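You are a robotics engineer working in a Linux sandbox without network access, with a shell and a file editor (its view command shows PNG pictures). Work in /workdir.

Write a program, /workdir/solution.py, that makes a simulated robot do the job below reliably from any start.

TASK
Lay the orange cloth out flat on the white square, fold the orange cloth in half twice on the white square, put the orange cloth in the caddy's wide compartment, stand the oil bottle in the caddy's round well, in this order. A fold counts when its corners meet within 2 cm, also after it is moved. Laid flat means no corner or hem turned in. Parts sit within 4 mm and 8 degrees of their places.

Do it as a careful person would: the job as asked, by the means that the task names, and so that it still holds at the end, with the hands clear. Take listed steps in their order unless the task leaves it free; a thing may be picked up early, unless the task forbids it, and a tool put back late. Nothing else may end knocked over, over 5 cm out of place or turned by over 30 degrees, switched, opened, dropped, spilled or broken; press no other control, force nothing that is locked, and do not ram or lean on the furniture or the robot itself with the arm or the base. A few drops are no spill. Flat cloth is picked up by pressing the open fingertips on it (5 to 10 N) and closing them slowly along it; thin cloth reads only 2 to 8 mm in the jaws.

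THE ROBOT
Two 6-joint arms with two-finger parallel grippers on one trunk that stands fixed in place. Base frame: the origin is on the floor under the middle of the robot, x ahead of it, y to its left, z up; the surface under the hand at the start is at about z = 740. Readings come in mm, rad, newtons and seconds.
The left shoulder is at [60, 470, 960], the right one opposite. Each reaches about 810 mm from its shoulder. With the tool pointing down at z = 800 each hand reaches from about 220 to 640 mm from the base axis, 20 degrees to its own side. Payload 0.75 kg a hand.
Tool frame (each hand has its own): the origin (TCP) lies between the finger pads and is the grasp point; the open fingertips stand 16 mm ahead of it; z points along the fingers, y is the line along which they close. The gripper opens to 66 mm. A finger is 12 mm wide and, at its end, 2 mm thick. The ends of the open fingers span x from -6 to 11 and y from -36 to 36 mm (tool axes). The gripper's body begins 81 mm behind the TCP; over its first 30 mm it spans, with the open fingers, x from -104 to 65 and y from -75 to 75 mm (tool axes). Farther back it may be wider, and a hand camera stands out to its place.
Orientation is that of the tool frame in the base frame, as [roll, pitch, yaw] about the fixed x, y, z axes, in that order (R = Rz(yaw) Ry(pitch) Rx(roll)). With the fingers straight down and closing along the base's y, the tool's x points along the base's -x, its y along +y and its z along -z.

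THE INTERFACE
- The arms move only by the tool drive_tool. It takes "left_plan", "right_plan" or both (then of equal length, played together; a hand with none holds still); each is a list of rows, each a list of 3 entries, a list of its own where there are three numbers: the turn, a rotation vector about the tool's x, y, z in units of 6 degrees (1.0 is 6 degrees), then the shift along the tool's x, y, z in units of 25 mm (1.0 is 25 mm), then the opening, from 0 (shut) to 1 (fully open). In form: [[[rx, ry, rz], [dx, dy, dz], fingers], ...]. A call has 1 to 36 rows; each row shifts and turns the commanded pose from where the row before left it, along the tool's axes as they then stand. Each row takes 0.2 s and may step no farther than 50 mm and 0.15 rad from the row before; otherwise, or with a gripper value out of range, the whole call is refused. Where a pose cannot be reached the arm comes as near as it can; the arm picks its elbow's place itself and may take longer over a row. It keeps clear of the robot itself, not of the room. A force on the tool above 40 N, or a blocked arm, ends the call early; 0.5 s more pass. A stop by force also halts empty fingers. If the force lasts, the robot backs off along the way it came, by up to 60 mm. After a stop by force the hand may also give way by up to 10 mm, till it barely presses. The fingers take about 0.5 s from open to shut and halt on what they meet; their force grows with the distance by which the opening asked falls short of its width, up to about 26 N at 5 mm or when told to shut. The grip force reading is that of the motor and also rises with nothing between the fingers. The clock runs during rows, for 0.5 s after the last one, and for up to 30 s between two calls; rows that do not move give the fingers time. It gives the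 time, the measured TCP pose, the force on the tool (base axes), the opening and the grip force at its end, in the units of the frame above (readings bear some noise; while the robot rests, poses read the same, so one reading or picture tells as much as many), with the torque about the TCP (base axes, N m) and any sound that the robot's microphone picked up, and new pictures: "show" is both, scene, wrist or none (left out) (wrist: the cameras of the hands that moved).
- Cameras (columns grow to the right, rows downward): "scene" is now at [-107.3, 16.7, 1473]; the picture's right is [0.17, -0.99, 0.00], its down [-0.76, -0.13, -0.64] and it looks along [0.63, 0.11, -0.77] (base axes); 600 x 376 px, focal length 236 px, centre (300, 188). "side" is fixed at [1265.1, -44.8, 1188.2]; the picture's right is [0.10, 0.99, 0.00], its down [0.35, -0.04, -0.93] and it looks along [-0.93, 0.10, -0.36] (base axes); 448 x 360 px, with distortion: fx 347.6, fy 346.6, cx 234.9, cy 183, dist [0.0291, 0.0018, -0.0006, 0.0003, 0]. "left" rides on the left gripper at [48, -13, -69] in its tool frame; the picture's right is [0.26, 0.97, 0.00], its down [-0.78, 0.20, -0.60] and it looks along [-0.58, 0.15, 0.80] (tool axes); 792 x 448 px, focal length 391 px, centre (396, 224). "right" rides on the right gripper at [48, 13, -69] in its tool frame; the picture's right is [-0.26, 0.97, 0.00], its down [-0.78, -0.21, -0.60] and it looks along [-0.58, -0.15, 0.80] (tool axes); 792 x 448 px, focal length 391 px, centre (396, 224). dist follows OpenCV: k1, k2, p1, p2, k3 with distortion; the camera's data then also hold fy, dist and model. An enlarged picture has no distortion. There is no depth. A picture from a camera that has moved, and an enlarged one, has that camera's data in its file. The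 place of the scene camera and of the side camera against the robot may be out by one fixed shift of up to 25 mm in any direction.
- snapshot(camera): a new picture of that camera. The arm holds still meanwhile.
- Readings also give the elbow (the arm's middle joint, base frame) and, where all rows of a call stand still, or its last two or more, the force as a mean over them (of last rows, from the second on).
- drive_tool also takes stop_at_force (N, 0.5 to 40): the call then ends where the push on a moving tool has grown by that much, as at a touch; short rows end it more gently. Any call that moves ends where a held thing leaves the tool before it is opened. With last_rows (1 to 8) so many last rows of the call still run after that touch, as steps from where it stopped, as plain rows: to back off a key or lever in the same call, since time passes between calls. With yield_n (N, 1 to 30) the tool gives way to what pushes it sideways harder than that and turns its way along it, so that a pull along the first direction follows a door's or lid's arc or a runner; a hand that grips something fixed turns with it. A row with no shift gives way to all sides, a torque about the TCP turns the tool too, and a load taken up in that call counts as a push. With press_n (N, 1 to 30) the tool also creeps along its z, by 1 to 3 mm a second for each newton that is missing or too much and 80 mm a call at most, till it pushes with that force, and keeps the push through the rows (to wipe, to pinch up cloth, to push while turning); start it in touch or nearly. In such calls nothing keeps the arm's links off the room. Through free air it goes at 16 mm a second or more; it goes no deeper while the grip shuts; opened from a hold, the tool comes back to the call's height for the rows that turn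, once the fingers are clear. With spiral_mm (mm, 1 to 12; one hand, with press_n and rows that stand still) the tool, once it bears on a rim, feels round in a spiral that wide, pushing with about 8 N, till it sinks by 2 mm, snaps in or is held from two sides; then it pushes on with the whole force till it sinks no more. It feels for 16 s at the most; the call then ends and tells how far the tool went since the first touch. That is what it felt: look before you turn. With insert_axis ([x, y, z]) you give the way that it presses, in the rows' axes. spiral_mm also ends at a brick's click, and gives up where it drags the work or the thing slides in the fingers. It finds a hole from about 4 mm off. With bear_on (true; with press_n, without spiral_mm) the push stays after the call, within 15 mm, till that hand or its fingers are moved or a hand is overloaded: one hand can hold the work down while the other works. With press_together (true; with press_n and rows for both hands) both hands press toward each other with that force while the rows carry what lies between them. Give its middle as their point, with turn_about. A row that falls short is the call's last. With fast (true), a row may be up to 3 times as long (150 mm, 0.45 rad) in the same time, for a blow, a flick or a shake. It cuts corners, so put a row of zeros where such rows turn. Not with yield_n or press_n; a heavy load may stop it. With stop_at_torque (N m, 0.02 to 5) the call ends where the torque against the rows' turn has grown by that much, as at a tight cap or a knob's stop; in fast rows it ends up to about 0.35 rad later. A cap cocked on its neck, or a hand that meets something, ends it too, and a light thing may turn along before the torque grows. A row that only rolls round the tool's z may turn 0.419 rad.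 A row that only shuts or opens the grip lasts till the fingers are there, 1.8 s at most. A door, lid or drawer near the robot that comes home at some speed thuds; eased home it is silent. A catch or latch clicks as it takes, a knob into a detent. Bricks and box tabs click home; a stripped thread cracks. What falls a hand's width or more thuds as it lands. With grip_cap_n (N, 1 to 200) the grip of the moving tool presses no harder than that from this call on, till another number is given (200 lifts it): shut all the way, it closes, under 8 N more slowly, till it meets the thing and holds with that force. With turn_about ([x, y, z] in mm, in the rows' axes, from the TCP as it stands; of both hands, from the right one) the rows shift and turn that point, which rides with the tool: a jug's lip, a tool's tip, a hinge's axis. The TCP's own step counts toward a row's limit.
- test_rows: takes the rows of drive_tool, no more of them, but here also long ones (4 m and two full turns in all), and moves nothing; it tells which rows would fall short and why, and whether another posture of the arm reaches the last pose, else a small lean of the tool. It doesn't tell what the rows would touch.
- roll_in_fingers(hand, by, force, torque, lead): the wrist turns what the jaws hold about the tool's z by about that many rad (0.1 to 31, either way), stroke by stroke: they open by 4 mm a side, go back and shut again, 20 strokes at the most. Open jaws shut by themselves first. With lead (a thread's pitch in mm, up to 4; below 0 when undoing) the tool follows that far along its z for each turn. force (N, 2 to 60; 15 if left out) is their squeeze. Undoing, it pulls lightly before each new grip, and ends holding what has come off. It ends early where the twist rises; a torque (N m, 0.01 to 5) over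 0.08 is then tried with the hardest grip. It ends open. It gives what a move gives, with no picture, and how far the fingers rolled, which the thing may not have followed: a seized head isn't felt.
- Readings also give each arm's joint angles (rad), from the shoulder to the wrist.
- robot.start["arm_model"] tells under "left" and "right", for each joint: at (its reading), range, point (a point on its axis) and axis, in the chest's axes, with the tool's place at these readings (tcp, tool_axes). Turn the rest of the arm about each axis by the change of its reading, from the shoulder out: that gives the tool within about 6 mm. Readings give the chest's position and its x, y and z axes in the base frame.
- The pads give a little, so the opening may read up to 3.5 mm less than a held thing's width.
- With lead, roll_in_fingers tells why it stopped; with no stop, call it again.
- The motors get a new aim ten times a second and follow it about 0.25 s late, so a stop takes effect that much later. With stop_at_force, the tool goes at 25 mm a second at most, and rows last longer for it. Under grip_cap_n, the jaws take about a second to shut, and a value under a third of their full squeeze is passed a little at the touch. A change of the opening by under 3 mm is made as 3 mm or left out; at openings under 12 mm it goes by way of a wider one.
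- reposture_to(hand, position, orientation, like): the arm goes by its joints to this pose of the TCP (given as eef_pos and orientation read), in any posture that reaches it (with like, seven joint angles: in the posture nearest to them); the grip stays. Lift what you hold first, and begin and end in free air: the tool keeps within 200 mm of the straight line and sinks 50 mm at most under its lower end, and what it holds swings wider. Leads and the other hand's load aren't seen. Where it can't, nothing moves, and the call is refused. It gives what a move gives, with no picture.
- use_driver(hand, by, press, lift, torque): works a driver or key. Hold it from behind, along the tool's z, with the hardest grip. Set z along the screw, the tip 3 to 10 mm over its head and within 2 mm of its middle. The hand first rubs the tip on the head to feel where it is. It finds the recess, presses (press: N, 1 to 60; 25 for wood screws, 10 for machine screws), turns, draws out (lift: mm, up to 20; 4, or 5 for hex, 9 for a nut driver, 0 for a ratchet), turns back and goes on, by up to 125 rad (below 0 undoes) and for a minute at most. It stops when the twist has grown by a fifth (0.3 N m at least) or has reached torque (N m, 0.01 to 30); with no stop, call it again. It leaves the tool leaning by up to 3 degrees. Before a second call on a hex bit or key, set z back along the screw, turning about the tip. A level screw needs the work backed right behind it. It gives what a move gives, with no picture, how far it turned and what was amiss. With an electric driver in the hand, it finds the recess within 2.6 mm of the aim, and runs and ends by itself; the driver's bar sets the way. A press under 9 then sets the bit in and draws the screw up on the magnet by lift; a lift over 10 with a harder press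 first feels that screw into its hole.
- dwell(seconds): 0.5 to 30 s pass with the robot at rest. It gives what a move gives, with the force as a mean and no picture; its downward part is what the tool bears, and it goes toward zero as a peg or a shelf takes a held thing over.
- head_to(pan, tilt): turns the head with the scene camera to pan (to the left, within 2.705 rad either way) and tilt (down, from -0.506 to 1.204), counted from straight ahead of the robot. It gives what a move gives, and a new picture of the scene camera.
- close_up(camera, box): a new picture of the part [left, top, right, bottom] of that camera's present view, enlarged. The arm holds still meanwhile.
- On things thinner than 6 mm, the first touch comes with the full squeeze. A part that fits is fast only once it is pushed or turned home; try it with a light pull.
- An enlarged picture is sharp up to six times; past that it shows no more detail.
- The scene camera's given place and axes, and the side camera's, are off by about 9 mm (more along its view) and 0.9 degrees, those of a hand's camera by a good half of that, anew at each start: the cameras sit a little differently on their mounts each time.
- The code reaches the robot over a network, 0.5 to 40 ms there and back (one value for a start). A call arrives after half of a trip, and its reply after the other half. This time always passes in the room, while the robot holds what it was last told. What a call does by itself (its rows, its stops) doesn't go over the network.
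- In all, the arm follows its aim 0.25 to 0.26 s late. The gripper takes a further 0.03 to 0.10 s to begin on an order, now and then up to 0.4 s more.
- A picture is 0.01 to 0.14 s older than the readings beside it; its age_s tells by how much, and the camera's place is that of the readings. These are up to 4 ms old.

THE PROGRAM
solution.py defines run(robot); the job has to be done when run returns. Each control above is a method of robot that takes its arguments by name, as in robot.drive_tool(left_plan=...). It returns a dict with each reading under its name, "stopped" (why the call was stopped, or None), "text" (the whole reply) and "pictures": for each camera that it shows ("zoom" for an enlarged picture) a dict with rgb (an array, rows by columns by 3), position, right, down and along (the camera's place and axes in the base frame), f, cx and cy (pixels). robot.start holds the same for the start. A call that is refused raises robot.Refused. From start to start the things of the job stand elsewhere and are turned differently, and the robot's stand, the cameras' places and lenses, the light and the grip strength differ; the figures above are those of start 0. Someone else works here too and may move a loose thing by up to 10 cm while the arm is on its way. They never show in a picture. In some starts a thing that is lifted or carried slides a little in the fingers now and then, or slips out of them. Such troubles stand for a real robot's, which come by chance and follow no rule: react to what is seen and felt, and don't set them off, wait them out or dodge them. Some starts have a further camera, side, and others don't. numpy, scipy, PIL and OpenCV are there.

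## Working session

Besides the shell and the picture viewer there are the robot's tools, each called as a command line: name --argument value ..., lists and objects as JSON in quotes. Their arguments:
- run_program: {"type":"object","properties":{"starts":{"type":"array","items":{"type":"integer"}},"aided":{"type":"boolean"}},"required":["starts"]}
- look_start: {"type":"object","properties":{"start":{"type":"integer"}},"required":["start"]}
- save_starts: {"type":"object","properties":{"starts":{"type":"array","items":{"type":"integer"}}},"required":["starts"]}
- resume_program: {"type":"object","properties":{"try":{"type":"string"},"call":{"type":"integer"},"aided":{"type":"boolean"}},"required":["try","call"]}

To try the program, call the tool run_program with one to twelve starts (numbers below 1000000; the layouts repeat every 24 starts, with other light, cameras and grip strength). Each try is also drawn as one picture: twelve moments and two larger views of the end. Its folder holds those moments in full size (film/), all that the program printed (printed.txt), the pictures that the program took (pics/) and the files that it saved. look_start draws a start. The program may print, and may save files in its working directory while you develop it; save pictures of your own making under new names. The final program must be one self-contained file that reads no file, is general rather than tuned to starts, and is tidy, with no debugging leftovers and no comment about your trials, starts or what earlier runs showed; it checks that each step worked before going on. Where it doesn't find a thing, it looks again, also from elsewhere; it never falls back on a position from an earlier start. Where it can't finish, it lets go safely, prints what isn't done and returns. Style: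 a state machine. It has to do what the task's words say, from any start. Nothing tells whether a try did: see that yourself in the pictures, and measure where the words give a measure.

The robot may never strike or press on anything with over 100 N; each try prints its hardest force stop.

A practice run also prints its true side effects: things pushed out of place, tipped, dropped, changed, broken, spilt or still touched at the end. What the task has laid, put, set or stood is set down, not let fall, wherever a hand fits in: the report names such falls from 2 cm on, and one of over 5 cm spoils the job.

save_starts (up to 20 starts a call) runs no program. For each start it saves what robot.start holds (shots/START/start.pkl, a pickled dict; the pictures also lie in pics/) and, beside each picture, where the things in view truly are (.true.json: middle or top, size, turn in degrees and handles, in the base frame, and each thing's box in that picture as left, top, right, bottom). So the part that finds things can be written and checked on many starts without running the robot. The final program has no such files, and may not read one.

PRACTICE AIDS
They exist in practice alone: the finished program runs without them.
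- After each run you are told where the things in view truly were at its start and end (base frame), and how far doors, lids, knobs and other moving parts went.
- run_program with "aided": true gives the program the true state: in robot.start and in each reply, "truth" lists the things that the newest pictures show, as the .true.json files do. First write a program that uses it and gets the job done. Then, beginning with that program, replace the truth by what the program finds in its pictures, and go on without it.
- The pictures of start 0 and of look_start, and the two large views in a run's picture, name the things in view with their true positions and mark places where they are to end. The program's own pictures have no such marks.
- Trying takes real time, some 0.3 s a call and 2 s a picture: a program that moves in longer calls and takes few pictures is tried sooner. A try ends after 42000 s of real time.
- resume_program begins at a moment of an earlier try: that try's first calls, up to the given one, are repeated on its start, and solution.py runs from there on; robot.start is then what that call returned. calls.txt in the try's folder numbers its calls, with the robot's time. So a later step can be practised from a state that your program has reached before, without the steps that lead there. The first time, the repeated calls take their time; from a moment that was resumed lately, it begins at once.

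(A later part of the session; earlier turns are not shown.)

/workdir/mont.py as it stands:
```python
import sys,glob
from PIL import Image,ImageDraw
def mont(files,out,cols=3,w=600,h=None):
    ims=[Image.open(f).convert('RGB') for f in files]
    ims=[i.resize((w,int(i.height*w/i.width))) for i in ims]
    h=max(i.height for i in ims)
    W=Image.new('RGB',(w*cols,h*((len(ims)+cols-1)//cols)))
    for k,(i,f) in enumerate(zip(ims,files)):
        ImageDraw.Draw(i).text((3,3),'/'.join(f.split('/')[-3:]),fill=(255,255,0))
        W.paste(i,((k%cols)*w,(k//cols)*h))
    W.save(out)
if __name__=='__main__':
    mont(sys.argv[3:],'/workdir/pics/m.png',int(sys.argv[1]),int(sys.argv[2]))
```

```bash
cd /workdir; ls runs; cut -c1-330 runs/006_start0/log.txt | grep -v STATE
```

```text
003_start0
004_start0
004_start2
004_start5
004_start7
005_start0
005_start10
005_start16
005_start22
005_start3
005_start8
006_start0
006_start10
006_start16
006_start22
006_start3
006_start8
cal True
dS [5.  3.7] 0.012850017688505896
LOOK s0 area 0.25 [[487.0, -353.0, 741.0], [456.0, -250.0, 741.0], [454.0, -362.0, 773.0], [384.0, -446.0, 742.0]] 0.22 {'top_z': 795.0}
ONE right [ 472.5 -261.2] 0.0
down     t=22.3 real=132 | r at[ 476.2 -255.5  743.6] lag[ 4.6  9.6 11.7] F[ 0.4  0.9 13.8] w35.9 off[1.6 4.3 3.1]
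shut     t=23.8 real=163 | r at[ 482.1 -263.4  743.5] lag[ 0.8 16.9 11.7] F[-9.4 -0.2 13.6] w1.3 off[ 7.5 -3.5  3. ]
hang     t=28.7 real=244 | r at[ 417.8  169.2 1157.7] lag[-2.2 -0.8 -2.3] F[ -9.2 -15.7  -6.3] w1.3
laid     t=33.2 real=326 | r at[ 421.8 -223.6  753.5] lag[1.8 6.4 7.5] F[2.1 1.4 3.4] w1.3
LOOK s1 area 0.29 [[474.0, -2.0, 747.0], [418.0, -225.0, 741.0], [402.0, 31.0, 752.0], [418.0, -27.0, 742.0]] 0.29 {'top_z': 775.0}
ONE left [318.1 -11.6] 0.0
down     t=43.4 real=418 | l at[319.6 -16.6 742.2] lag[ 3.1 -4.2 10.7] F[ 1.6 -3.1  8.9] w35.9 off[ 2.2 -2.5  1.7]
shut     t=44.9 real=452 | l at[331.4 -23.8 741.9] lag[-2.5 -6.9 10.4] F[-8.6 13.5 10.2] w3.6 off[13.9 -9.7  1.4]
hang     t=48.5 real=540 | l at[ 416.9 -170.8 1156.8] lag[-3.1 -0.8 -3.2] F[-9.4 16.3 -6.3] w2.9
laid     t=52.6 real=619 | l at[422.5 184.1 752.2] lag[ 2.5 -5.9  6.2] F[ 0.5 -1.3  3.9] w2.7
LOOK s2 area 0.36 [[399.0, -98.0, 741.0], [368.0, -76.0, 741.0], [512.0, 177.0, 741.0], [357.0, 41.0, 743.0]] 0.35 {'top_z': 783.0}
PAIR 1.0192323680361426 [495.2 171.5] [417.5 -79.6] (296.1618401807136, 0.9199999999999999) [0. 0.]
down     t=63.7 real=696 | l at[497.1 166.6 740.5] lag[ 2.7 -7.  11. ] F[ 2.7 -2.9 11. ] w36.5 off[ 0.7 -2.7  0. ] | r at[422.4 -78.7 741.7] lag[ 5.   4.3 12.5] F[ 3.2  2.9 12.3] w36.3 off[2.9 2.5 1.2]
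shut     t=65.2 real=734 | l at[491.9 165.4 740.6] lag[13.5 -0.2 11.1] F[12.5 -7.2  9.8] w2.5 off[-4.5 -3.9  0.1] | r at[432.5 -66.  741.6] lag[ 3.9  3.  12.4] F[ -9.5 -10.9  10.2] w0.0 off[13.1 15.2  1.1]
LOOK s3 area 0.36 [[400.0, -93.0, 741.0], [368.0, -73.0, 741.0], [504.0, 180.0, 741.0], [357.0, 45.0, 742.0]] 0.35 {'top_z': 776.0}
PAIR 0.5445587983281576 [487.1 173.1] [379.6 -51.4] (285.26860524842874, 0.23107342747088833) [0. 0.]
down     t=75.1 real=812 | l at[489.7 167.7 740.5] lag[ 2.  -7.5 11.8] F[-3.6  1.9 10.8] w36.1 off[ 1.3 -3.2 -0. ] | r at[383.3 -48.7 743.2] lag[ 2.4  7.5 12.7] F[ 0.5  3.3 12. ] w35.5 off[1.3 3.2 2.7]
shut     t=76.6 real=836 | l at[487.5 166.5 740.8] lag[15.1  0.8 12.1] F[11.2 -5.5 10.8] w2.7 off[-0.9 -4.5  0.3] | r at[389.9 -35.5 742.7] lag[ 5.1  3.1 12.2] F[ -8.3 -12.1  11.7] w1.3 off[ 7.9 16.4  2.2]
two: d 216.23860156957375 turn 24.13056593977981 far_body True x 655.0212055967908 310.02120559679076 yaws [np.float64(-34.01101025912157), np.float64(11.71069728135539)] [np.float64(0.0), np.float64(0.0)]
lifted   t=79.6 real=902 | l at[ 561.6  168.4 1043. ] lag[  1.6  -3.5 -17. ] F[ 3.9 -2.  -3.5] w2.5 | r at[ 561.4  -45.4 1042.7] lag[  1.4  -1.  -17.3] F[6.7 6.2 0.4] w1.3
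LOOK lifted None [[495.0, -91.0, 810.0], [567.0, -78.0, 1000.0], [556.0, 176.0, 1028.0], [544.0, 191.0, 797.0]] 0.2 {'top_z': 1049.0}
w216     t=80.4 real=917 | l at[ 561.7  168.2 1044.1] lag[  1.7  -3.6 -15.9] F[10.2 -6.4  1.1] w2.5 | r at[ 561.4  -45.4 1043. ] lag[  1.4  -1.  -17. ] F[ 7.5  6.  -0.6] w1.3
w228     t=81.1 real=931 | l at[ 562.   174.5 1046.4] lag[  2.   -3.3 -13.6] F[ 1.5 -1.  -4.9] w2.5 | r at[ 561.2  -47.5 1044.9] lag[  1.2   2.9 -15.1] F[18.  16.5  5.2] w1.3
w240     t=82.3 real=950 | l at[ 562.6  181.6 1046.9] lag[  2.6  -2.3 -13.1] F[ 20.6 -12.6   7.5] w2.5 | r at[ 560.6  -54.7 1049.4] lag[  0.6   1.7 -10.6] F[9.5 7.1 2.6] w1.3
LOOK taut None [[513.0, -98.0, 815.0], [566.0, -84.0, 1004.0], [557.0, 189.0, 1032.0], [515.0, 188.0, 799.0]] 0.19 {'top_z': 1053.0}
laid     t=87.6 real=1034 | l at[313.7 167.9 750.1] lag[ 3.7 -4.   5.1] F[ 1.5 -1.3  4.2] w2.5 | r at[314.9 -40.5 752. ] lag[4.9 3.9 7. ] F[1.2 1.5 4.3] w1.3
LOOK laid None [[447.0, -83.0, 743.0], [332.0, -77.0, 748.0], [307.0, 182.0, 741.0], [534.0, 180.0, 741.0]] 0.69 {'top_z': 765.0}
LOOK s4 area 0.72 [[447.0, -84.0, 743.0], [336.0, -80.0, 745.0], [310.0, 200.0, 751.0], [533.0, 180.0, 741.0]] 0.7 {'top_z': 765.0}
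PAIR 0.7234777195728314 [321.9 187. ] [305.2 -68.7] (288.64638319700146, 0.33149688586686205) [0. 0.]
down     t=98.3 real=1093 | l at[327.3 182.6 741.8] lag[ 4.1 -7.  11.8] F[-1.3  0.5 18.4] w34.4 off[ 2.9 -4.4  1.3] | r at[305.8 -63.8 742.3] lag[ 4.2  6.2 15.2] F[ 0.3  0.4 17.2] w35.5 off[2.1 2.8 1.8]
shut     t=99.8 real=1118 | l at[331.7 170.  741.8] lag[ 8.2 -1.5 11.9] F[-1.2  4.3 17.8] w2.3 off[  7.3 -17.    1.3] | r at[316.6 -51.8 742.4] lag[-0.   8.3 15.3] F[-8.5 -8.8 17.7] w4.2 off[12.9 14.9  1.9]
two: d 227.70895844729063 turn 0.5141036656713511 far_body True x 655.0212055967908 310.02120559679076 yaws [np.float64(1.425402081083146), np.float64(124.15249113857485)] [np.float64(0.0), np.float64(0.0)]
lifted   t=103.0 real=1160 | l at[ 560.9  177.8 1049.1] lag[  0.9   0.2 -10.9] F[13.3 -8.7  5.6] w2.3 | r at[ 562.3  -50.3 1043.7] lag[  2.3  -0.2 -16.3] F[14.8 13.2  3. ] w3.6
LOOK lifted None [[556.0, -105.0, 858.0], [576.0, -74.0, 1045.0], [535.0, 176.0, 1078.0], [545.0, 197.0, 829.0]] 0.18 {'top_z': 1078.0}
w227     t=103.7 real=1169 | l at[ 561.1  177.3 1049.3] lag[  1.1  -0.3 -10.7] F[12.5 -7.3  5. ] w2.3 | r at[ 562.5  -49.7 1044.3] lag[  2.5   0.5 -15.7] F[15.9 13.   3.9] w3.6
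w239     t=104.4 real=1178 | l at[ 561.8  181.6 1048.6] lag[  1.8  -2.  -11.4] F[10.3 -6.6  0.6] w2.3 | r at[ 561.6  -53.1 1043.4] lag[  1.6   3.  -16.6] F[10.8  9.1  1.1] w3.6
w251     t=105.2 real=1188 | l at[ 561.5  184.9 1047.7] lag[  1.5  -4.7 -12.3] F[ 18.3 -11.8   6.1] w2.3 | r at[ 560.9  -58.1 1045.6] lag[  0.9   4.  -14.4] F[12.8 10.   0.2] w3.8
LOOK taut None [[546.0, -109.0, 860.0], [575.0, -81.0, 1047.0], [536.0, 183.0, 1077.0], [545.0, 198.0, 826.0]] 0.17 {'top_z': 1077.0}
laid     t=110.7 real=1260 | l at[313.3 173.5 750.3] lag[ 3.3 -4.1  5.3] F[ 1.9 -0.6  3.2] w2.1 | r at[314.5 -47.4 751. ] lag[4.5 2.8 6. ] F[1.2 0.9 3.5] w3.4
LOOK laid None [[505.0, -102.0, 741.0], [330.0, -68.0, 750.0], [296.0, 170.0, 784.0], [515.0, 212.0, 741.0]] 0.73 {'top_z': 784.0}
LOOK end area 0.76 [[505.0, -102.0, 741.0], [331.0, -74.0, 743.0], [281.0, 160.0, 776.0], [515.0, 212.0, 741.0]] 0.75 {'top_z': 776.0}
```

```bash
cd /workdir
cd runs && python3 ../mont.py 4 500 006_start0/a*.jpg 006_start22/a*.jpg | head; ls 006_start*/a*.jpg | wc -l
```

```text
66
```

View /workdir/pics/m.png

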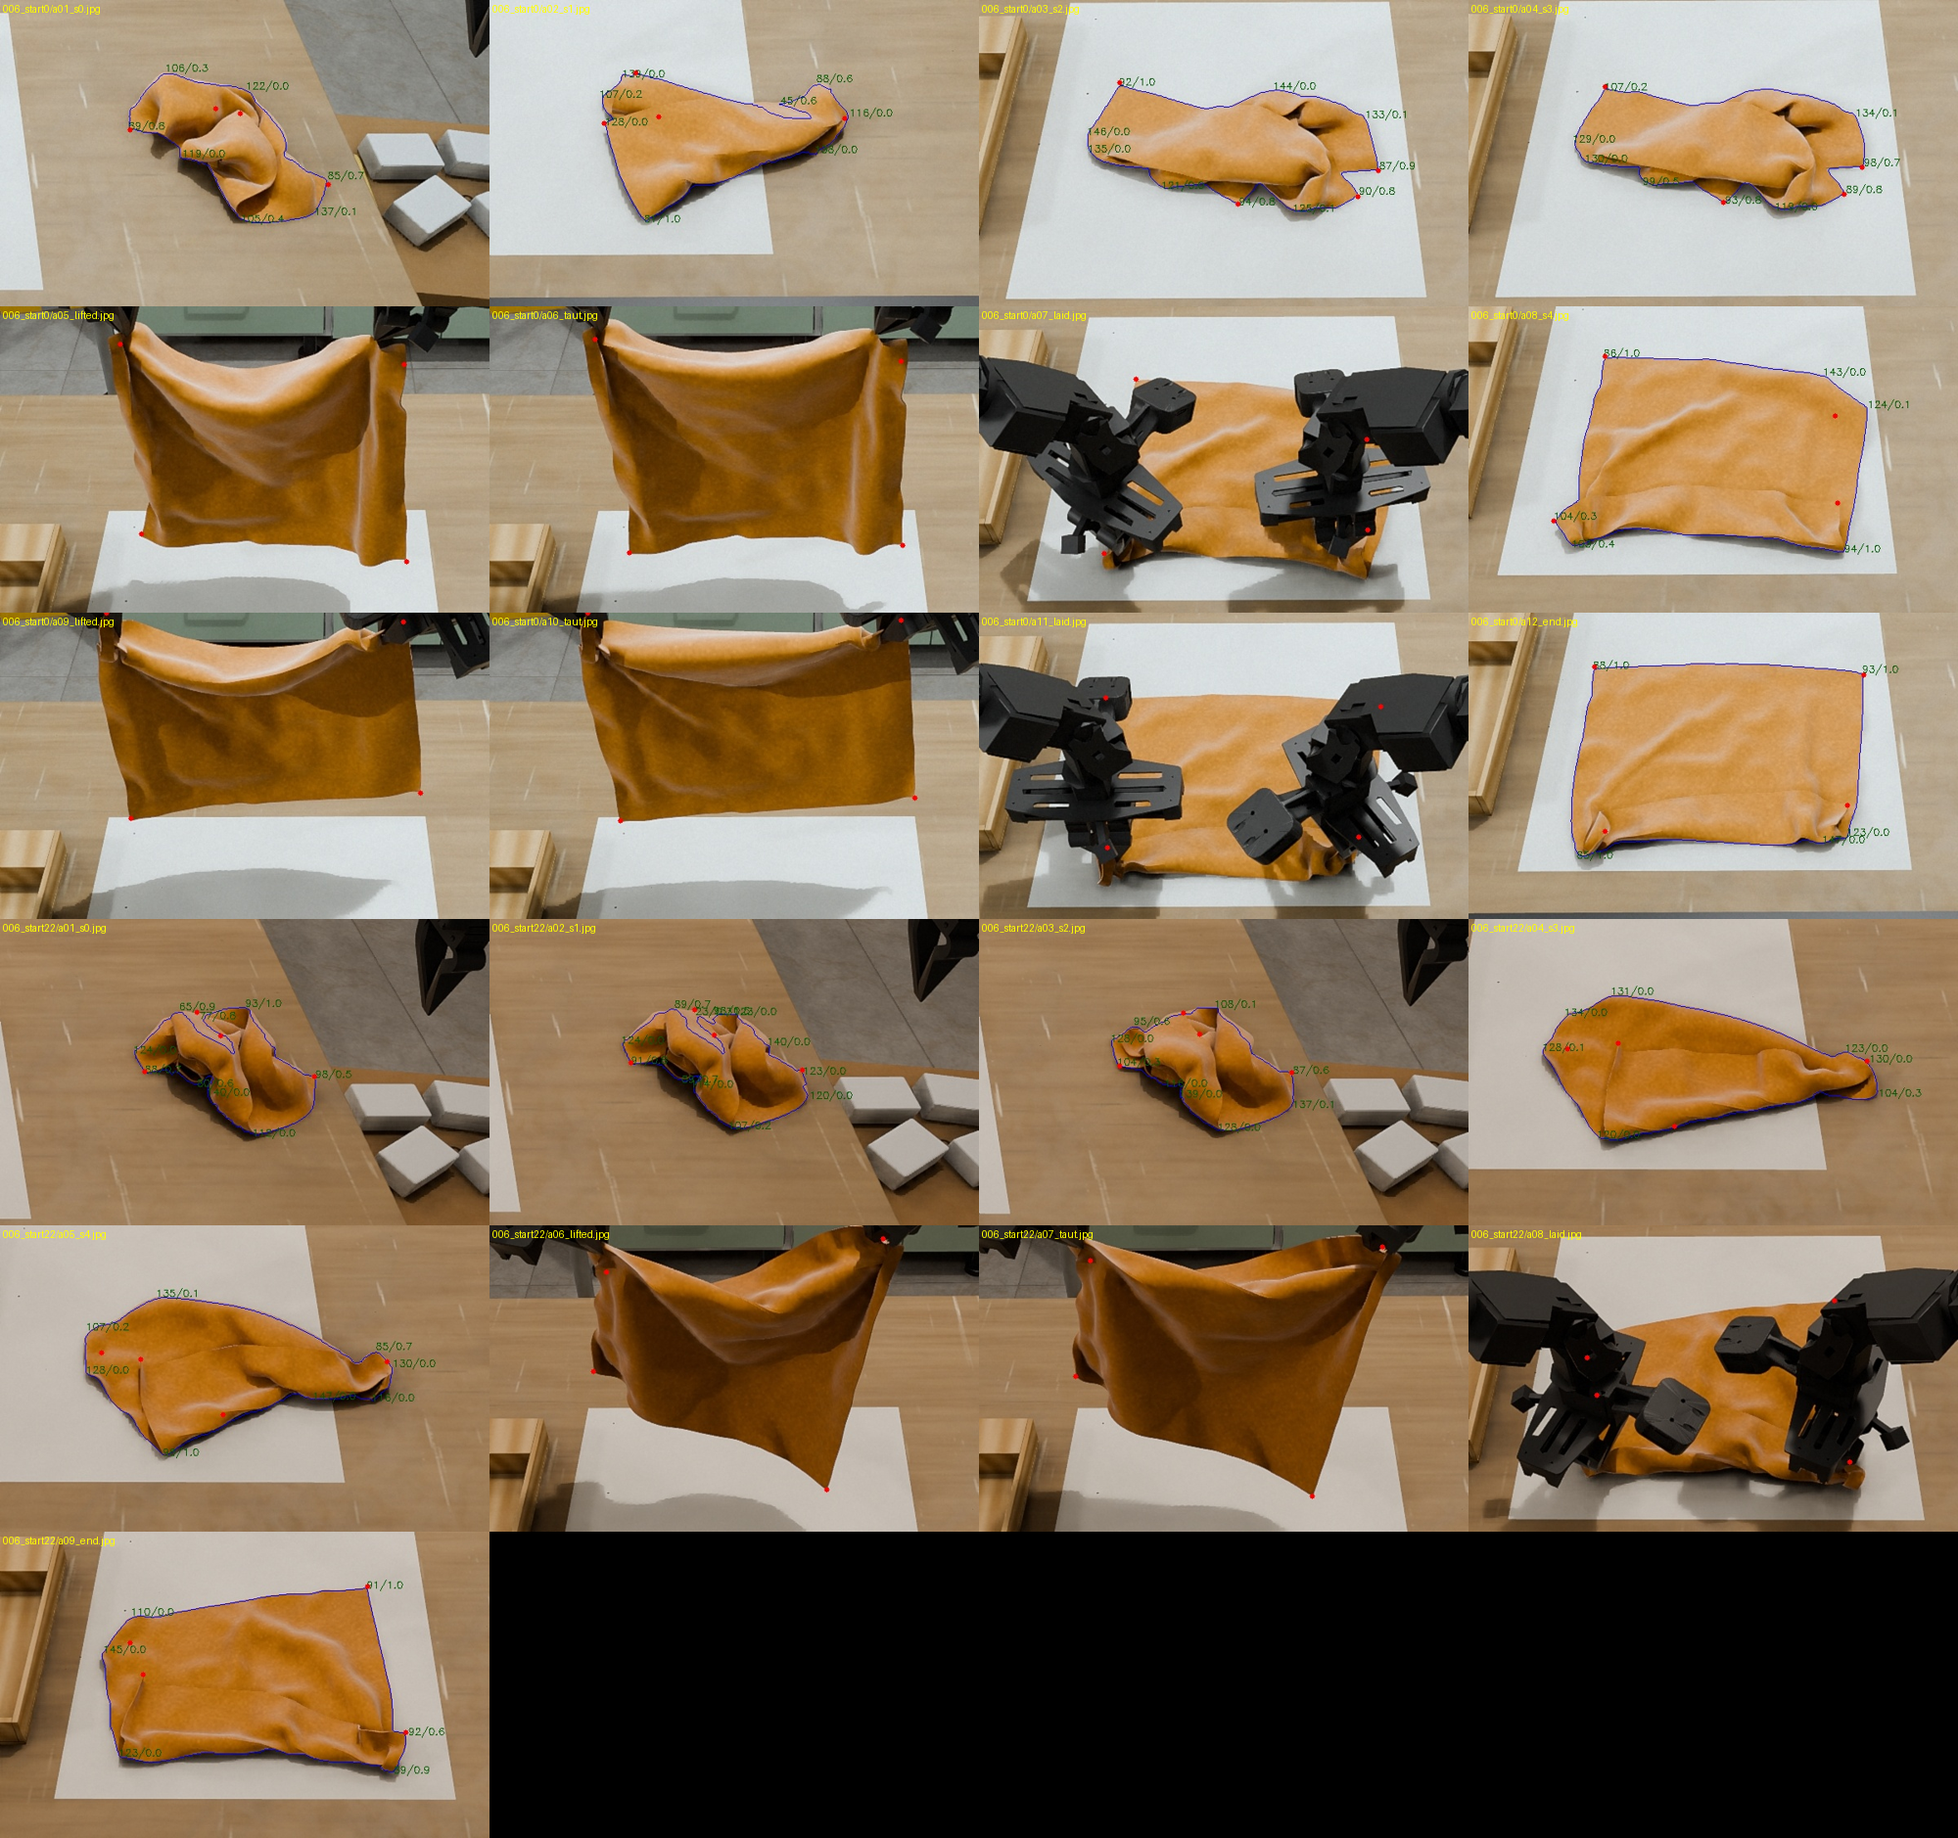

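```bash
cd /workdir; ls; ls runs src
```

```text
an1.py
an2.py
an3.py
an4.py
an5.py
mont.py
pics
runs
shots
solution.py
src
start0
runs:
003_start0
004_start0
004_start2
004_start5
004_start7
005_start0
005_start10
005_start16
005_start22
005_start3
005_start8
006_start0
006_start10
006_start16
006_start22
006_start3
006_start8

src:
base.py
cloth.py
e1.py
e2.py
e3.py
exp_common.py
job.py
r3.py
vision.py
```

```bash
cd /workdir; cat src/base.py src/vision.py
```

```text
"""Lay a cloth flat, fold it twice, put it in a caddy and stand a bottle in the caddy's well.

Lengths are in mm and angles in rad, in the base frame. A pose is (tip, axes): the point between
the fingertips and the tool's axes as columns.
"""
import copy

import cv2
import numpy as np
from scipy import ndimage, optimize
from scipy.spatial.transform import Rotation

HANDS = ("left", "right")
SIDE = {"left": 1.0, "right": -1.0}
SHOULDER = {hand: np.array([60.0, 470.0 * SIDE[hand], 960.0]) for hand in HANDS}
UPPER_ARM, FOREARM, WRIST_TO_TIP, TCP_TO_TIP = 305.9, 300.0, 216.0, 16.0
WRIST_REACH = 586.0
FULL_OPEN = 66.0
FINGER_CORNERS = np.array([[8.3, -33.8, 0.0], [8.3, 33.8, 0.0]])
STAND_FRONT, STAND_TOP = 208.0, 833.0
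UP = np.array([0.0, 0.0, 1.0])

TABLE = 740.0
SQUARE = 380.0
CLOTH = 300.0


# ---------------------------------------------------------------- geometry

def norm(v):
    return float(np.linalg.norm(v))


def unit(v):
    return np.asarray(v, float) / (norm(v) + 1e-12)


def heading(angle):
    return np.array([np.cos(angle), np.sin(angle)])


def bearing(v):
    return float(np.arctan2(v[1], v[0]))


def wrapped(angle, period=2 * np.pi):
    return (angle + period / 2) % period - period / 2


def cross2(a, b):
    return a[..., 0] * b[..., 1] - a[..., 1] * b[..., 0]


def turned(points, angle):
    c, s = np.cos(angle), np.sin(angle)
    return np.asarray(points, float) @ np.array([[c, s], [-s, c]])


def raised(points, z):
    points = np.asarray(points, float)[..., :2]
    return np.concatenate([points, np.full_like(points[..., :1], z)], -1)


def rectangle(middle, size, yaw=0.0):
    return middle[:2] + turned(np.array([[-0.5, -0.5], [0.5, -0.5], [0.5, 0.5], [-0.5, 0.5]]) * size, yaw)


def spin(vector):
    return cv2.Rodrigues(np.asarray(vector, float))[0]


def attitude(yaw=0.0, tilt=0.0):
    """Tool axes with the fingers down, leaning by tilt toward the heading yaw; the jaws close level."""
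    return spin(UP * yaw) @ spin([0.0, -tilt, 0.0]) @ np.diag([-1.0, 1.0, -1.0])


# ---------------------------------------------------------------- the arms

def radial(hand, point):
    return bearing(np.asarray(point)[:2] - SHOULDER[hand][:2])


def extension(hand, tip, axes):
    return norm(tip - WRIST_TO_TIP * axes[:, 2] - SHOULDER[hand])


def joint_lines(hand, tip, axes):
    """A point on each joint's axis, and the axis, with the elbow up."""
    shoulder, wrist = SHOULDER[hand], tip - WRIST_TO_TIP * axes[:, 2]
    along, length = unit(wrist - shoulder), norm(wrist - shoulder)
    across = unit(np.cross(UP, along))
    foot = (UPPER_ARM ** 2 - FOREARM ** 2 + length ** 2) / (2 * length)
    elbow = shoulder + foot * along + np.sqrt(max(UPPER_ARM ** 2 - foot ** 2, 0.0)) * np.cross(along, across)
    forearm = unit(wrist - elbow)
    return ([shoulder, shoulder, elbow, wrist, wrist, wrist],
            [UP, across, across, forearm, unit(np.cross(forearm, axes[:, 2])), axes[:, 2]])


def wrist_bend(hand, tip, axes):
    """How far the tool is bent down from the forearm's line; at zero the wrist locks."""
    _, lines = joint_lines(hand, tip, axes)
    return float(np.arctan2(np.cross(lines[3], axes[:, 2]) @ lines[1], lines[3] @ axes[:, 2]))


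def displaced(lines, offsets, tip, axes):
    """The pose after each joint has turned by its offset."""
    for point, axis, angle in list(zip(*lines, offsets))[::-1]:
        turn = spin(axis * angle)
        tip, axes = point + turn @ (tip - point), turn @ axes
    return tip, axes


def within_reach(hand, tip, axes):
    """The axes, leant away from the shoulder or toward it just as far as the arm needs."""
    across = raised(heading(radial(hand, tip) + np.pi / 2), 0.0)
    for _ in range(180):
        if extension(hand, tip, axes) <= WRIST_REACH:
            break
        axes = spin(-0.01 * across) @ axes
    for _ in range(90):
        back = spin(0.01 * across) @ axes
        if wrist_bend(hand, tip, axes) >= 0.3 or extension(hand, tip, back) > WRIST_REACH:
            break
        axes = back
    return axes


def level_attitude(hand, tip, yaw, most_tilt=0.8):
    """The most upright (yaw, tilt) with level jaws, as near to yaw as the arm reaches; or None."""
    outward = radial(hand, tip)
    wanted = wrapped(yaw - outward, np.pi)
    for share in np.linspace(1.0, 0.0, 11):
        swing = wanted * share
        for tilt in np.arange(0.0, most_tilt + 0.01, 0.02):
            if extension(hand, tip, attitude(outward + swing, tilt)) <= WRIST_REACH - 3:
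                if abs(np.sin(swing)) * np.sin(tilt) < 0.3:
                    return outward + swing, tilt
                break
    return None


class Arms:
    """Drives both hands to true poses, allowing for the offsets of the joints."""

    def __init__(self, robot):
        self.robot = robot
        self.last = robot.start
        self.offsets = {hand: np.zeros(6) for hand in HANDS}
        self.sent = {hand: self.reading(hand) for hand in HANDS}
        self.opening = {hand: self.width(hand) if self.width(hand) > 12 else 0.0 for hand in HANDS}

    def reading(self, hand):
        axes = Rotation.from_euler("xyz", self.last[hand + "_orientation"]).as_matrix()
        return np.array(self.last[hand + "_eef_pos"]) + TCP_TO_TIP * axes[:, 2], axes

    def corrected(self, hand, pose, sign=1.0):
        return displaced(joint_lines(hand, *pose), sign * self.offsets[hand], *pose)

    def pose(self, hand):
        return self.corrected(hand, self.reading(hand))

    def aim(self, hand):
        return self.corrected(hand, self.sent[hand])

    def force(self, hand):
        return np.array(self.last.get(hand + "_mean force", self.last[hand + "_contact_force"]))

    def width(self, hand):
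        return self.last[hand + "_grip_width"]

    def rows(self, hand, track):
        rows = []
        tip, axes = self.sent[hand]
        for true_tip, true_axes, opening in track:
            new_tip, new_axes = self.corrected(hand, (true_tip, true_axes), -1.0)
            shift = axes.T @ (new_tip - TCP_TO_TIP * new_axes[:, 2] - tip + TCP_TO_TIP * axes[:, 2])
            turn = Rotation.from_matrix(axes.T @ new_axes).as_rotvec()
            shift = shift * min(1.0, 49.5 / (norm(shift) + 1e-9)) * (norm(shift) > 0.02)
            turn = turn * min(1.0, 0.148 / (norm(turn) + 1e-9)) * (norm(turn) > 1e-4)
            rows.append([(np.degrees(turn) / 6).tolist(), (shift / 25).tolist(),
                         float(np.clip(opening / FULL_OPEN, 0, 1))])
            new_axes = axes @ spin(turn)
            tip, axes = tip + axes @ shift + TCP_TO_TIP * (new_axes[:, 2] - axes[:, 2]), new_axes
        return rows, (tip, axes)

    def play(self, tracks, **options):
        """Plays a (tip, axes, opening) for each row and hand. False if a call ended early."""
        for first in range(0, len(next(iter(tracks.values()))), 36):
            plans = {hand: self.rows(hand, track[first:first + 36]) for hand, track in tracks.items()}
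            self.last = self.robot.drive_tool(**{hand + "_plan": plans[hand][0] for hand in plans}, **options)
            cut = bool(self.last["stopped"]) or "out of reach" in self.last["text"]
            for hand, (rows, end) in plans.items():
                self.sent[hand] = self.reading(hand) if cut else end
                self.opening[hand] = rows[-1][2] * FULL_OPEN
            if cut:
                return False
        return True

    def move(self, paths, speed=220.0, **options):
        """Moves hands together through equally many waypoints (tip, axes, opening); None keeps a value."""
        now = {hand: (*self.aim(hand), self.opening[hand]) for hand in paths}
        tracks = {hand: [] for hand in paths}
        for points in zip(*paths.values()):
            goals, turns, count = {}, {}, 1.0
            for hand, point in zip(paths, points):
                tip, axes, opening = (old if new is None else new
                                      for old, new in zip(now[hand], (*point, None, None)))
                goals[hand] = (tip, within_reach(hand, tip, axes), opening)
                turns[hand] = Rotation.from_matrix(now[hand][1].T @ goals[hand][1]).as_rotvec()
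                count = max(count, norm(tip - now[hand][0]) / (0.2 * speed), norm(turns[hand]) / 0.135)
            for share in np.linspace(0, 1, int(np.ceil(count - 1e-6)) + 1)[1:]:
                for hand in paths:
                    tip = now[hand][0] + share * (goals[hand][0] - now[hand][0])
                    axes = within_reach(hand, tip, now[hand][1] @ spin(share * turns[hand]))
                    opening = goals[hand][2]
                    if opening > 12:
                        opening = max(12.0, now[hand][2] + share * (opening - now[hand][2]))
                    tracks[hand].append((tip, axes, opening))
            now = goals
        return self.play(tracks, **options)

    def rest(self, hands, rows=1, **options):
        return self.play({hand: [(*self.aim(hand), self.opening[hand])] * rows for hand in hands}, **options)


# ---------------------------------------------------------------- pictures

class View:
    """A picture with the place and axes of its camera."""

    def __init__(self, picture):
        self.rgb = np.asarray(picture["rgb"], np.float32)
        self.position = np.array(picture["position"], float)
        u, _, vt = np.linalg.svd(np.column_stack([picture[k] for k in ("right", "down", "along")]))
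        self.axes = u @ vt
        self.f = float(picture["f"])
        self.centre = np.array([picture["cx"], picture["cy"]], float) - 0.5
        self.size = np.array(self.rgb.shape[1::-1])

    def placed(self, position, axes):
        other = copy.copy(self)
        other.position, other.axes = position, axes
        return other

    def project(self, points):
        local = (np.asarray(points, float) - self.position) @ self.axes
        return self.centre + self.f * local[..., :2] / np.maximum(local[..., 2:], 1.0)

    def rays(self, pixels):
        flat = (np.asarray(pixels, float) - self.centre) / self.f
        return np.concatenate([flat, np.ones_like(flat[..., :1])], -1) @ self.axes.T

    def on_plane(self, pixels, z):
        rays = self.rays(pixels)
        return self.position[:2] + rays[..., :2] * (z - self.position[2]) / np.minimum(rays[..., 2:], -1e-3)

    def inside(self, pixels, margin=0):
        return np.all((pixels >= margin) & (pixels <= self.size - 1 - margin), -1)

    def clear_of_stand(self, pixels):
        return self.on_plane(pixels, STAND_TOP)[..., 0] > STAND_FRONT

    def region(self, corners):
        """The pixels that a flat convex outline covers."""
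        corners = np.asarray(corners, float)
        rim = np.concatenate([np.linspace(a, b, 20) for a, b in zip(corners, np.roll(corners, -1, 0))])
        rim = rim[(rim - self.position) @ self.axes[:, 2] > 20]
        mask = np.zeros(self.rgb.shape[:2], np.uint8)
        if len(rim) > 2:
            cv2.fillConvexPoly(mask, cv2.convexHull(np.round(self.project(rim)).astype(np.int32)), 1)
        return mask > 0


def sample(image, pixels):
    pixels = np.asarray(pixels, float)
    return ndimage.map_coordinates(image, [pixels[..., 1], pixels[..., 0]], order=1, mode="nearest")


def warmth(rgb):
    return (rgb[..., 0] - rgb[..., 2]) / (rgb[..., 0] + rgb[..., 2] + 6.0)


def square_rim(view, middle, slack=90.0, z=TABLE):
    """Pixels on the border between the white square and the wood."""
    rgb = cv2.GaussianBlur(view.rgb, (0, 0), 1.0)
    warm, blue = warmth(rgb), rgb[..., 2]
    core = view.region(raised(rectangle(middle, SQUARE - 120), z))
    if core.sum() < 200:
        return np.zeros((0, 2))
    level = np.percentile(blue[core], 85)
    white = np.median(warm[core & (blue > 0.8 * level)])
    around = view.region(raised(rectangle(middle, SQUARE + 250), z)) & (warm > white + 0.05) & (blue > 0.3 * level)
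    if around.sum() < 200:
        return np.zeros((0, 2))
    wood = np.median(warm[around])
    pale = (warm < (white + wood) / 2) & (blue > 0.45 * level)
    labels, count = ndimage.label(cv2.morphologyEx(pale.astype(np.uint8), cv2.MORPH_OPEN, np.ones((5, 5))))
    mask = labels == 1 + np.argmax(np.bincount(labels[core], minlength=count + 2)[1:])
    outlines, _ = cv2.findContours(mask.astype(np.uint8), cv2.RETR_EXTERNAL, cv2.CHAIN_APPROX_NONE)
    if not outlines:
        return np.zeros((0, 2))
    pixels = max(outlines, key=len)[::4, 0].astype(float)
    near_rim = np.abs(np.abs(view.on_plane(pixels, z) - middle[:2]).max(1) - SQUARE / 2) < slack
    pixels = pixels[view.inside(pixels, 8) & near_rim & view.clear_of_stand(pixels)]
    soft = cv2.GaussianBlur(mask.astype(np.float32), (0, 0), 3.0)
    outward = -np.stack([sample(np.gradient(soft, axis=a), pixels) for a in (1, 0)], -1)
    outward /= np.linalg.norm(outward, axis=1, keepdims=True) + 1e-9
    steps = np.linspace(-4, 4, 33)
    profile = sample(blue, pixels[:, None] + steps[:, None] * outward[:, None])
    share = (profile - profile[:, -1:]) / np.maximum(profile[:, :1] - profile[:, -1:], 1.0)
    edge = pixels + outward * (np.clip(share, 0, 1).mean(1, keepdims=True) - 0.5) * 8.25
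    beyond = sample(warm, pixels + 6 * outward)
    good = (np.abs(beyond - wood) < 0.6 * (wood - white)) & (profile[:, -1] > 0.3 * profile[:, 0])
    return edge[good & (profile[:, -1] < 0.92 * profile[:, 0])]


def rim_misfit(view, pixels, middle, yaw, z=TABLE):
    """How many pixels each rim point lies off the nearest side of the square."""
    local = turned(view.on_plane(pixels, z) - middle[:2], -yaw)
    side = np.argmax(np.stack([-local[:, 1], local[:, 0], local[:, 1], -local[:, 0]]), 0)
    corners = raised(rectangle(middle, SQUARE, yaw), z) - view.position
    normals = np.cross(corners, np.roll(corners, -1, 0))
    normals /= np.linalg.norm((normals @ view.axes)[:, :2], axis=1, keepdims=True)
    return view.f * np.sum(view.rays(pixels) * normals[side], 1)


def rough_square(view):
    """The middle of the square from its far and side edges (the robot may hide the near one), or None."""
    step = 5.0
    grid = np.stack(np.meshgrid(np.arange(150, 950, step), np.arange(-500, 500, step), indexing="ij"), -1)
    pixels = view.project(raised(grid, TABLE))
    blue = np.log(sample(view.rgb[..., 2], pixels) + 10)
    half, contrasts = SQUARE / 2 / step, []
    for size, outward in (((4, 56), (1, 0)), ((56, 4), (0, 1)), ((56, 4), (0, -1))):
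        band = ndimage.uniform_filter(blue, size, mode="nearest")
        inner, outer = (ndimage.shift(band, -np.multiply(outward, half + d), order=0, mode="nearest") for d in (-3, 3))
        contrasts.append(np.minimum(inner - outer, 0.8))
    score = np.min(contrasts, 0) + 0.2 * np.mean(contrasts, 0)
    best = np.unravel_index(np.argmax(score), score.shape)
    return grid[best] if np.min(contrasts, 0)[best] > 0.06 else None


def finger_corners(views):
    """The pixels of the open fingertips' top corners, from what stays dark in all of a hand's pictures."""
    grey = np.max([view.rgb.mean(2) for view in views], 0)
    rows, columns = np.indices(grey.shape)
    corners = []
    for expected in views[0].project(FINGER_CORNERS):
        window = np.hypot(columns - expected[0], rows - expected[1]) < 85
        dark = window & (grey < 0.45 * np.percentile(grey[window], 80))
        labels, count = ndimage.label(cv2.morphologyEx(dark.astype(np.uint8), cv2.MORPH_OPEN, np.ones((3, 3))))
        if not count:
            return None
        pixels = np.argwhere(labels == 1 + np.argmax(np.bincount(labels.ravel())[1:]))[:, ::-1]
        height = pixels @ unit((0.5 * np.sign(views[0].centre[0] - expected[0]), -1))
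        corners.append(pixels[height > height.max() - 1.5].mean(0))
        if norm(corners[-1] - expected) > 75:
            return None
    return np.array(corners)


def robust_fit(misfit, spread, start=None, scales=(20.0, 3.0, 0.7)):
    """Least squares that shrugs off stray points; spread is how far each unknown is expected to stray."""
    x = np.zeros(len(spread)) if start is None else start
    for scale in scales:
        def residuals(x):
            off = misfit(x)
            return np.concatenate([np.sign(off) * scale * np.sqrt(np.log1p((off / scale) ** 2)), x / spread])
        x = optimize.least_squares(residuals, x, x_scale=spread, method="lm", max_nfev=25 * len(x), ftol=1e-4).x
    return x


class Eyes:
    """Takes pictures and gives them the true places of their cameras."""

    CAMERA_SPREAD = np.array([12.0, 12.0, 16.0, 0.015, 0.015, 0.015])
    ARM_SPREAD = np.array([0.02, 0.008, 0.008, 0.06, 0.03, 0.05, 5.0, 5.0, 5.0, 0.01, 0.01, 0.01])

    def __init__(self, robot, arms):
        self.robot, self.arms = robot, arms
        self.whole = None
        self.mount = {hand: np.zeros(6) for hand in HANDS}

    def turn_head(self, pan, tilt):
        self.arms.last = self.robot.head_to(pan=pan, tilt=tilt)
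        self.whole = View(self.arms.last["pictures"]["scene"])

    def scene(self, points):
        """A close-up of the scene camera that takes in these points."""
        pixels = self.whole.project(points)
        low = np.clip(np.floor(pixels.min(0)), 0, self.whole.size - 20)
        high = np.clip(np.ceil(pixels.max(0)), low + 20, self.whole.size)
        reply = self.robot.close_up(camera="scene", box=[int(v) for v in (*low, *high)])
        return View(reply["pictures"]["zoom"]).placed(self.whole.position, self.whole.axes)

    def raw_wrist(self, hand):
        """The hand's picture of the last call, with the camera's place in the tool frame and the read pose."""
        view = View(self.arms.last["pictures"][hand])
        tip, axes = self.arms.reading(hand)
        local = view.placed(axes.T @ (view.position - tip), axes.T @ view.axes)
        return local, (tip, axes), joint_lines(hand, tip, axes)

    @staticmethod
    def mounted(local, mount):
        return local.placed(local.position + mount[:3], spin(mount[3:]) @ local.axes)

    def true_wrist(self, shot, errors):
        local, pose, lines = shot
        local = self.mounted(local, errors[6:])
        tip, axes = displaced(lines, errors[:6], *pose)
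        return local.placed(tip + axes @ local.position, axes @ local.axes)

    def wrist(self, hand):
        return self.true_wrist(self.raw_wrist(hand), np.concatenate([self.arms.offsets[hand], self.mount[hand]]))

    def calibrate(self, middle, scene, shots):
        """Fits the square's place, the joints' offsets and the cameras' mounts to the square's rim.

        Gives the square's middle and yaw, or None if the pictures don't agree.
        """
        fingers = {hand: finger_corners([shot[0] for shot in shots[hand]]) for hand in HANDS}
        spread = np.concatenate([[100.0, 100.0, 0.1], self.CAMERA_SPREAD, self.ARM_SPREAD, self.ARM_SPREAD])

        def unpack(x):
            errors = dict(zip(HANDS, (x[9:21], x[21:33])))
            views = [scene.placed(scene.position + x[3:6], spin(x[6:9]) @ scene.axes)]
            views += [self.true_wrist(shot, errors[hand]) for hand in HANDS for shot in shots[hand]]
            return middle + x[:2], x[2], errors, views

        def misfit(x):
            centre, yaw, errors, views = unpack(x)
            parts = [rim_misfit(view, rim, centre, yaw) * (2.0 if view is views[0] else 0.4)
                     for view, rim in zip(views, rims)]
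            for hand in HANDS:
                if fingers[hand] is not None:
                    seen = self.mounted(shots[hand][0][0], errors[hand][6:]).project(FINGER_CORNERS)
                    parts.append(np.repeat((seen - fingers[hand]).ravel() * 0.15, 16))
            return np.concatenate(parts)

        x = np.zeros(len(spread))
        for slack, scales in ((90.0, (20.0, 3.0)), (25.0, (3.0, 0.7))):
            centre, _, _, views = unpack(x)
            rims = [square_rim(view, centre, slack) for view in views]
            x = robust_fit(misfit, spread, x, scales)
        centre, yaw, errors, views = unpack(x)
        fits = [len(rim) > 40 and np.median(np.abs(rim_misfit(view, rim, centre, yaw))) < 2.0
                for view, rim in zip(views, rims)]
        good = [sum(fits[1:1 + len(shots["left"])]), sum(fits[1 + len(shots["left"]):])]
        if not fits[0] or min(good) < 3:
            return None
        self.whole = self.whole.placed(views[0].position, views[0].axes)
        for hand in HANDS:
            self.arms.offsets[hand], self.mount[hand] = errors[hand][:6], errors[hand][6:]
        return centre, yaw
```

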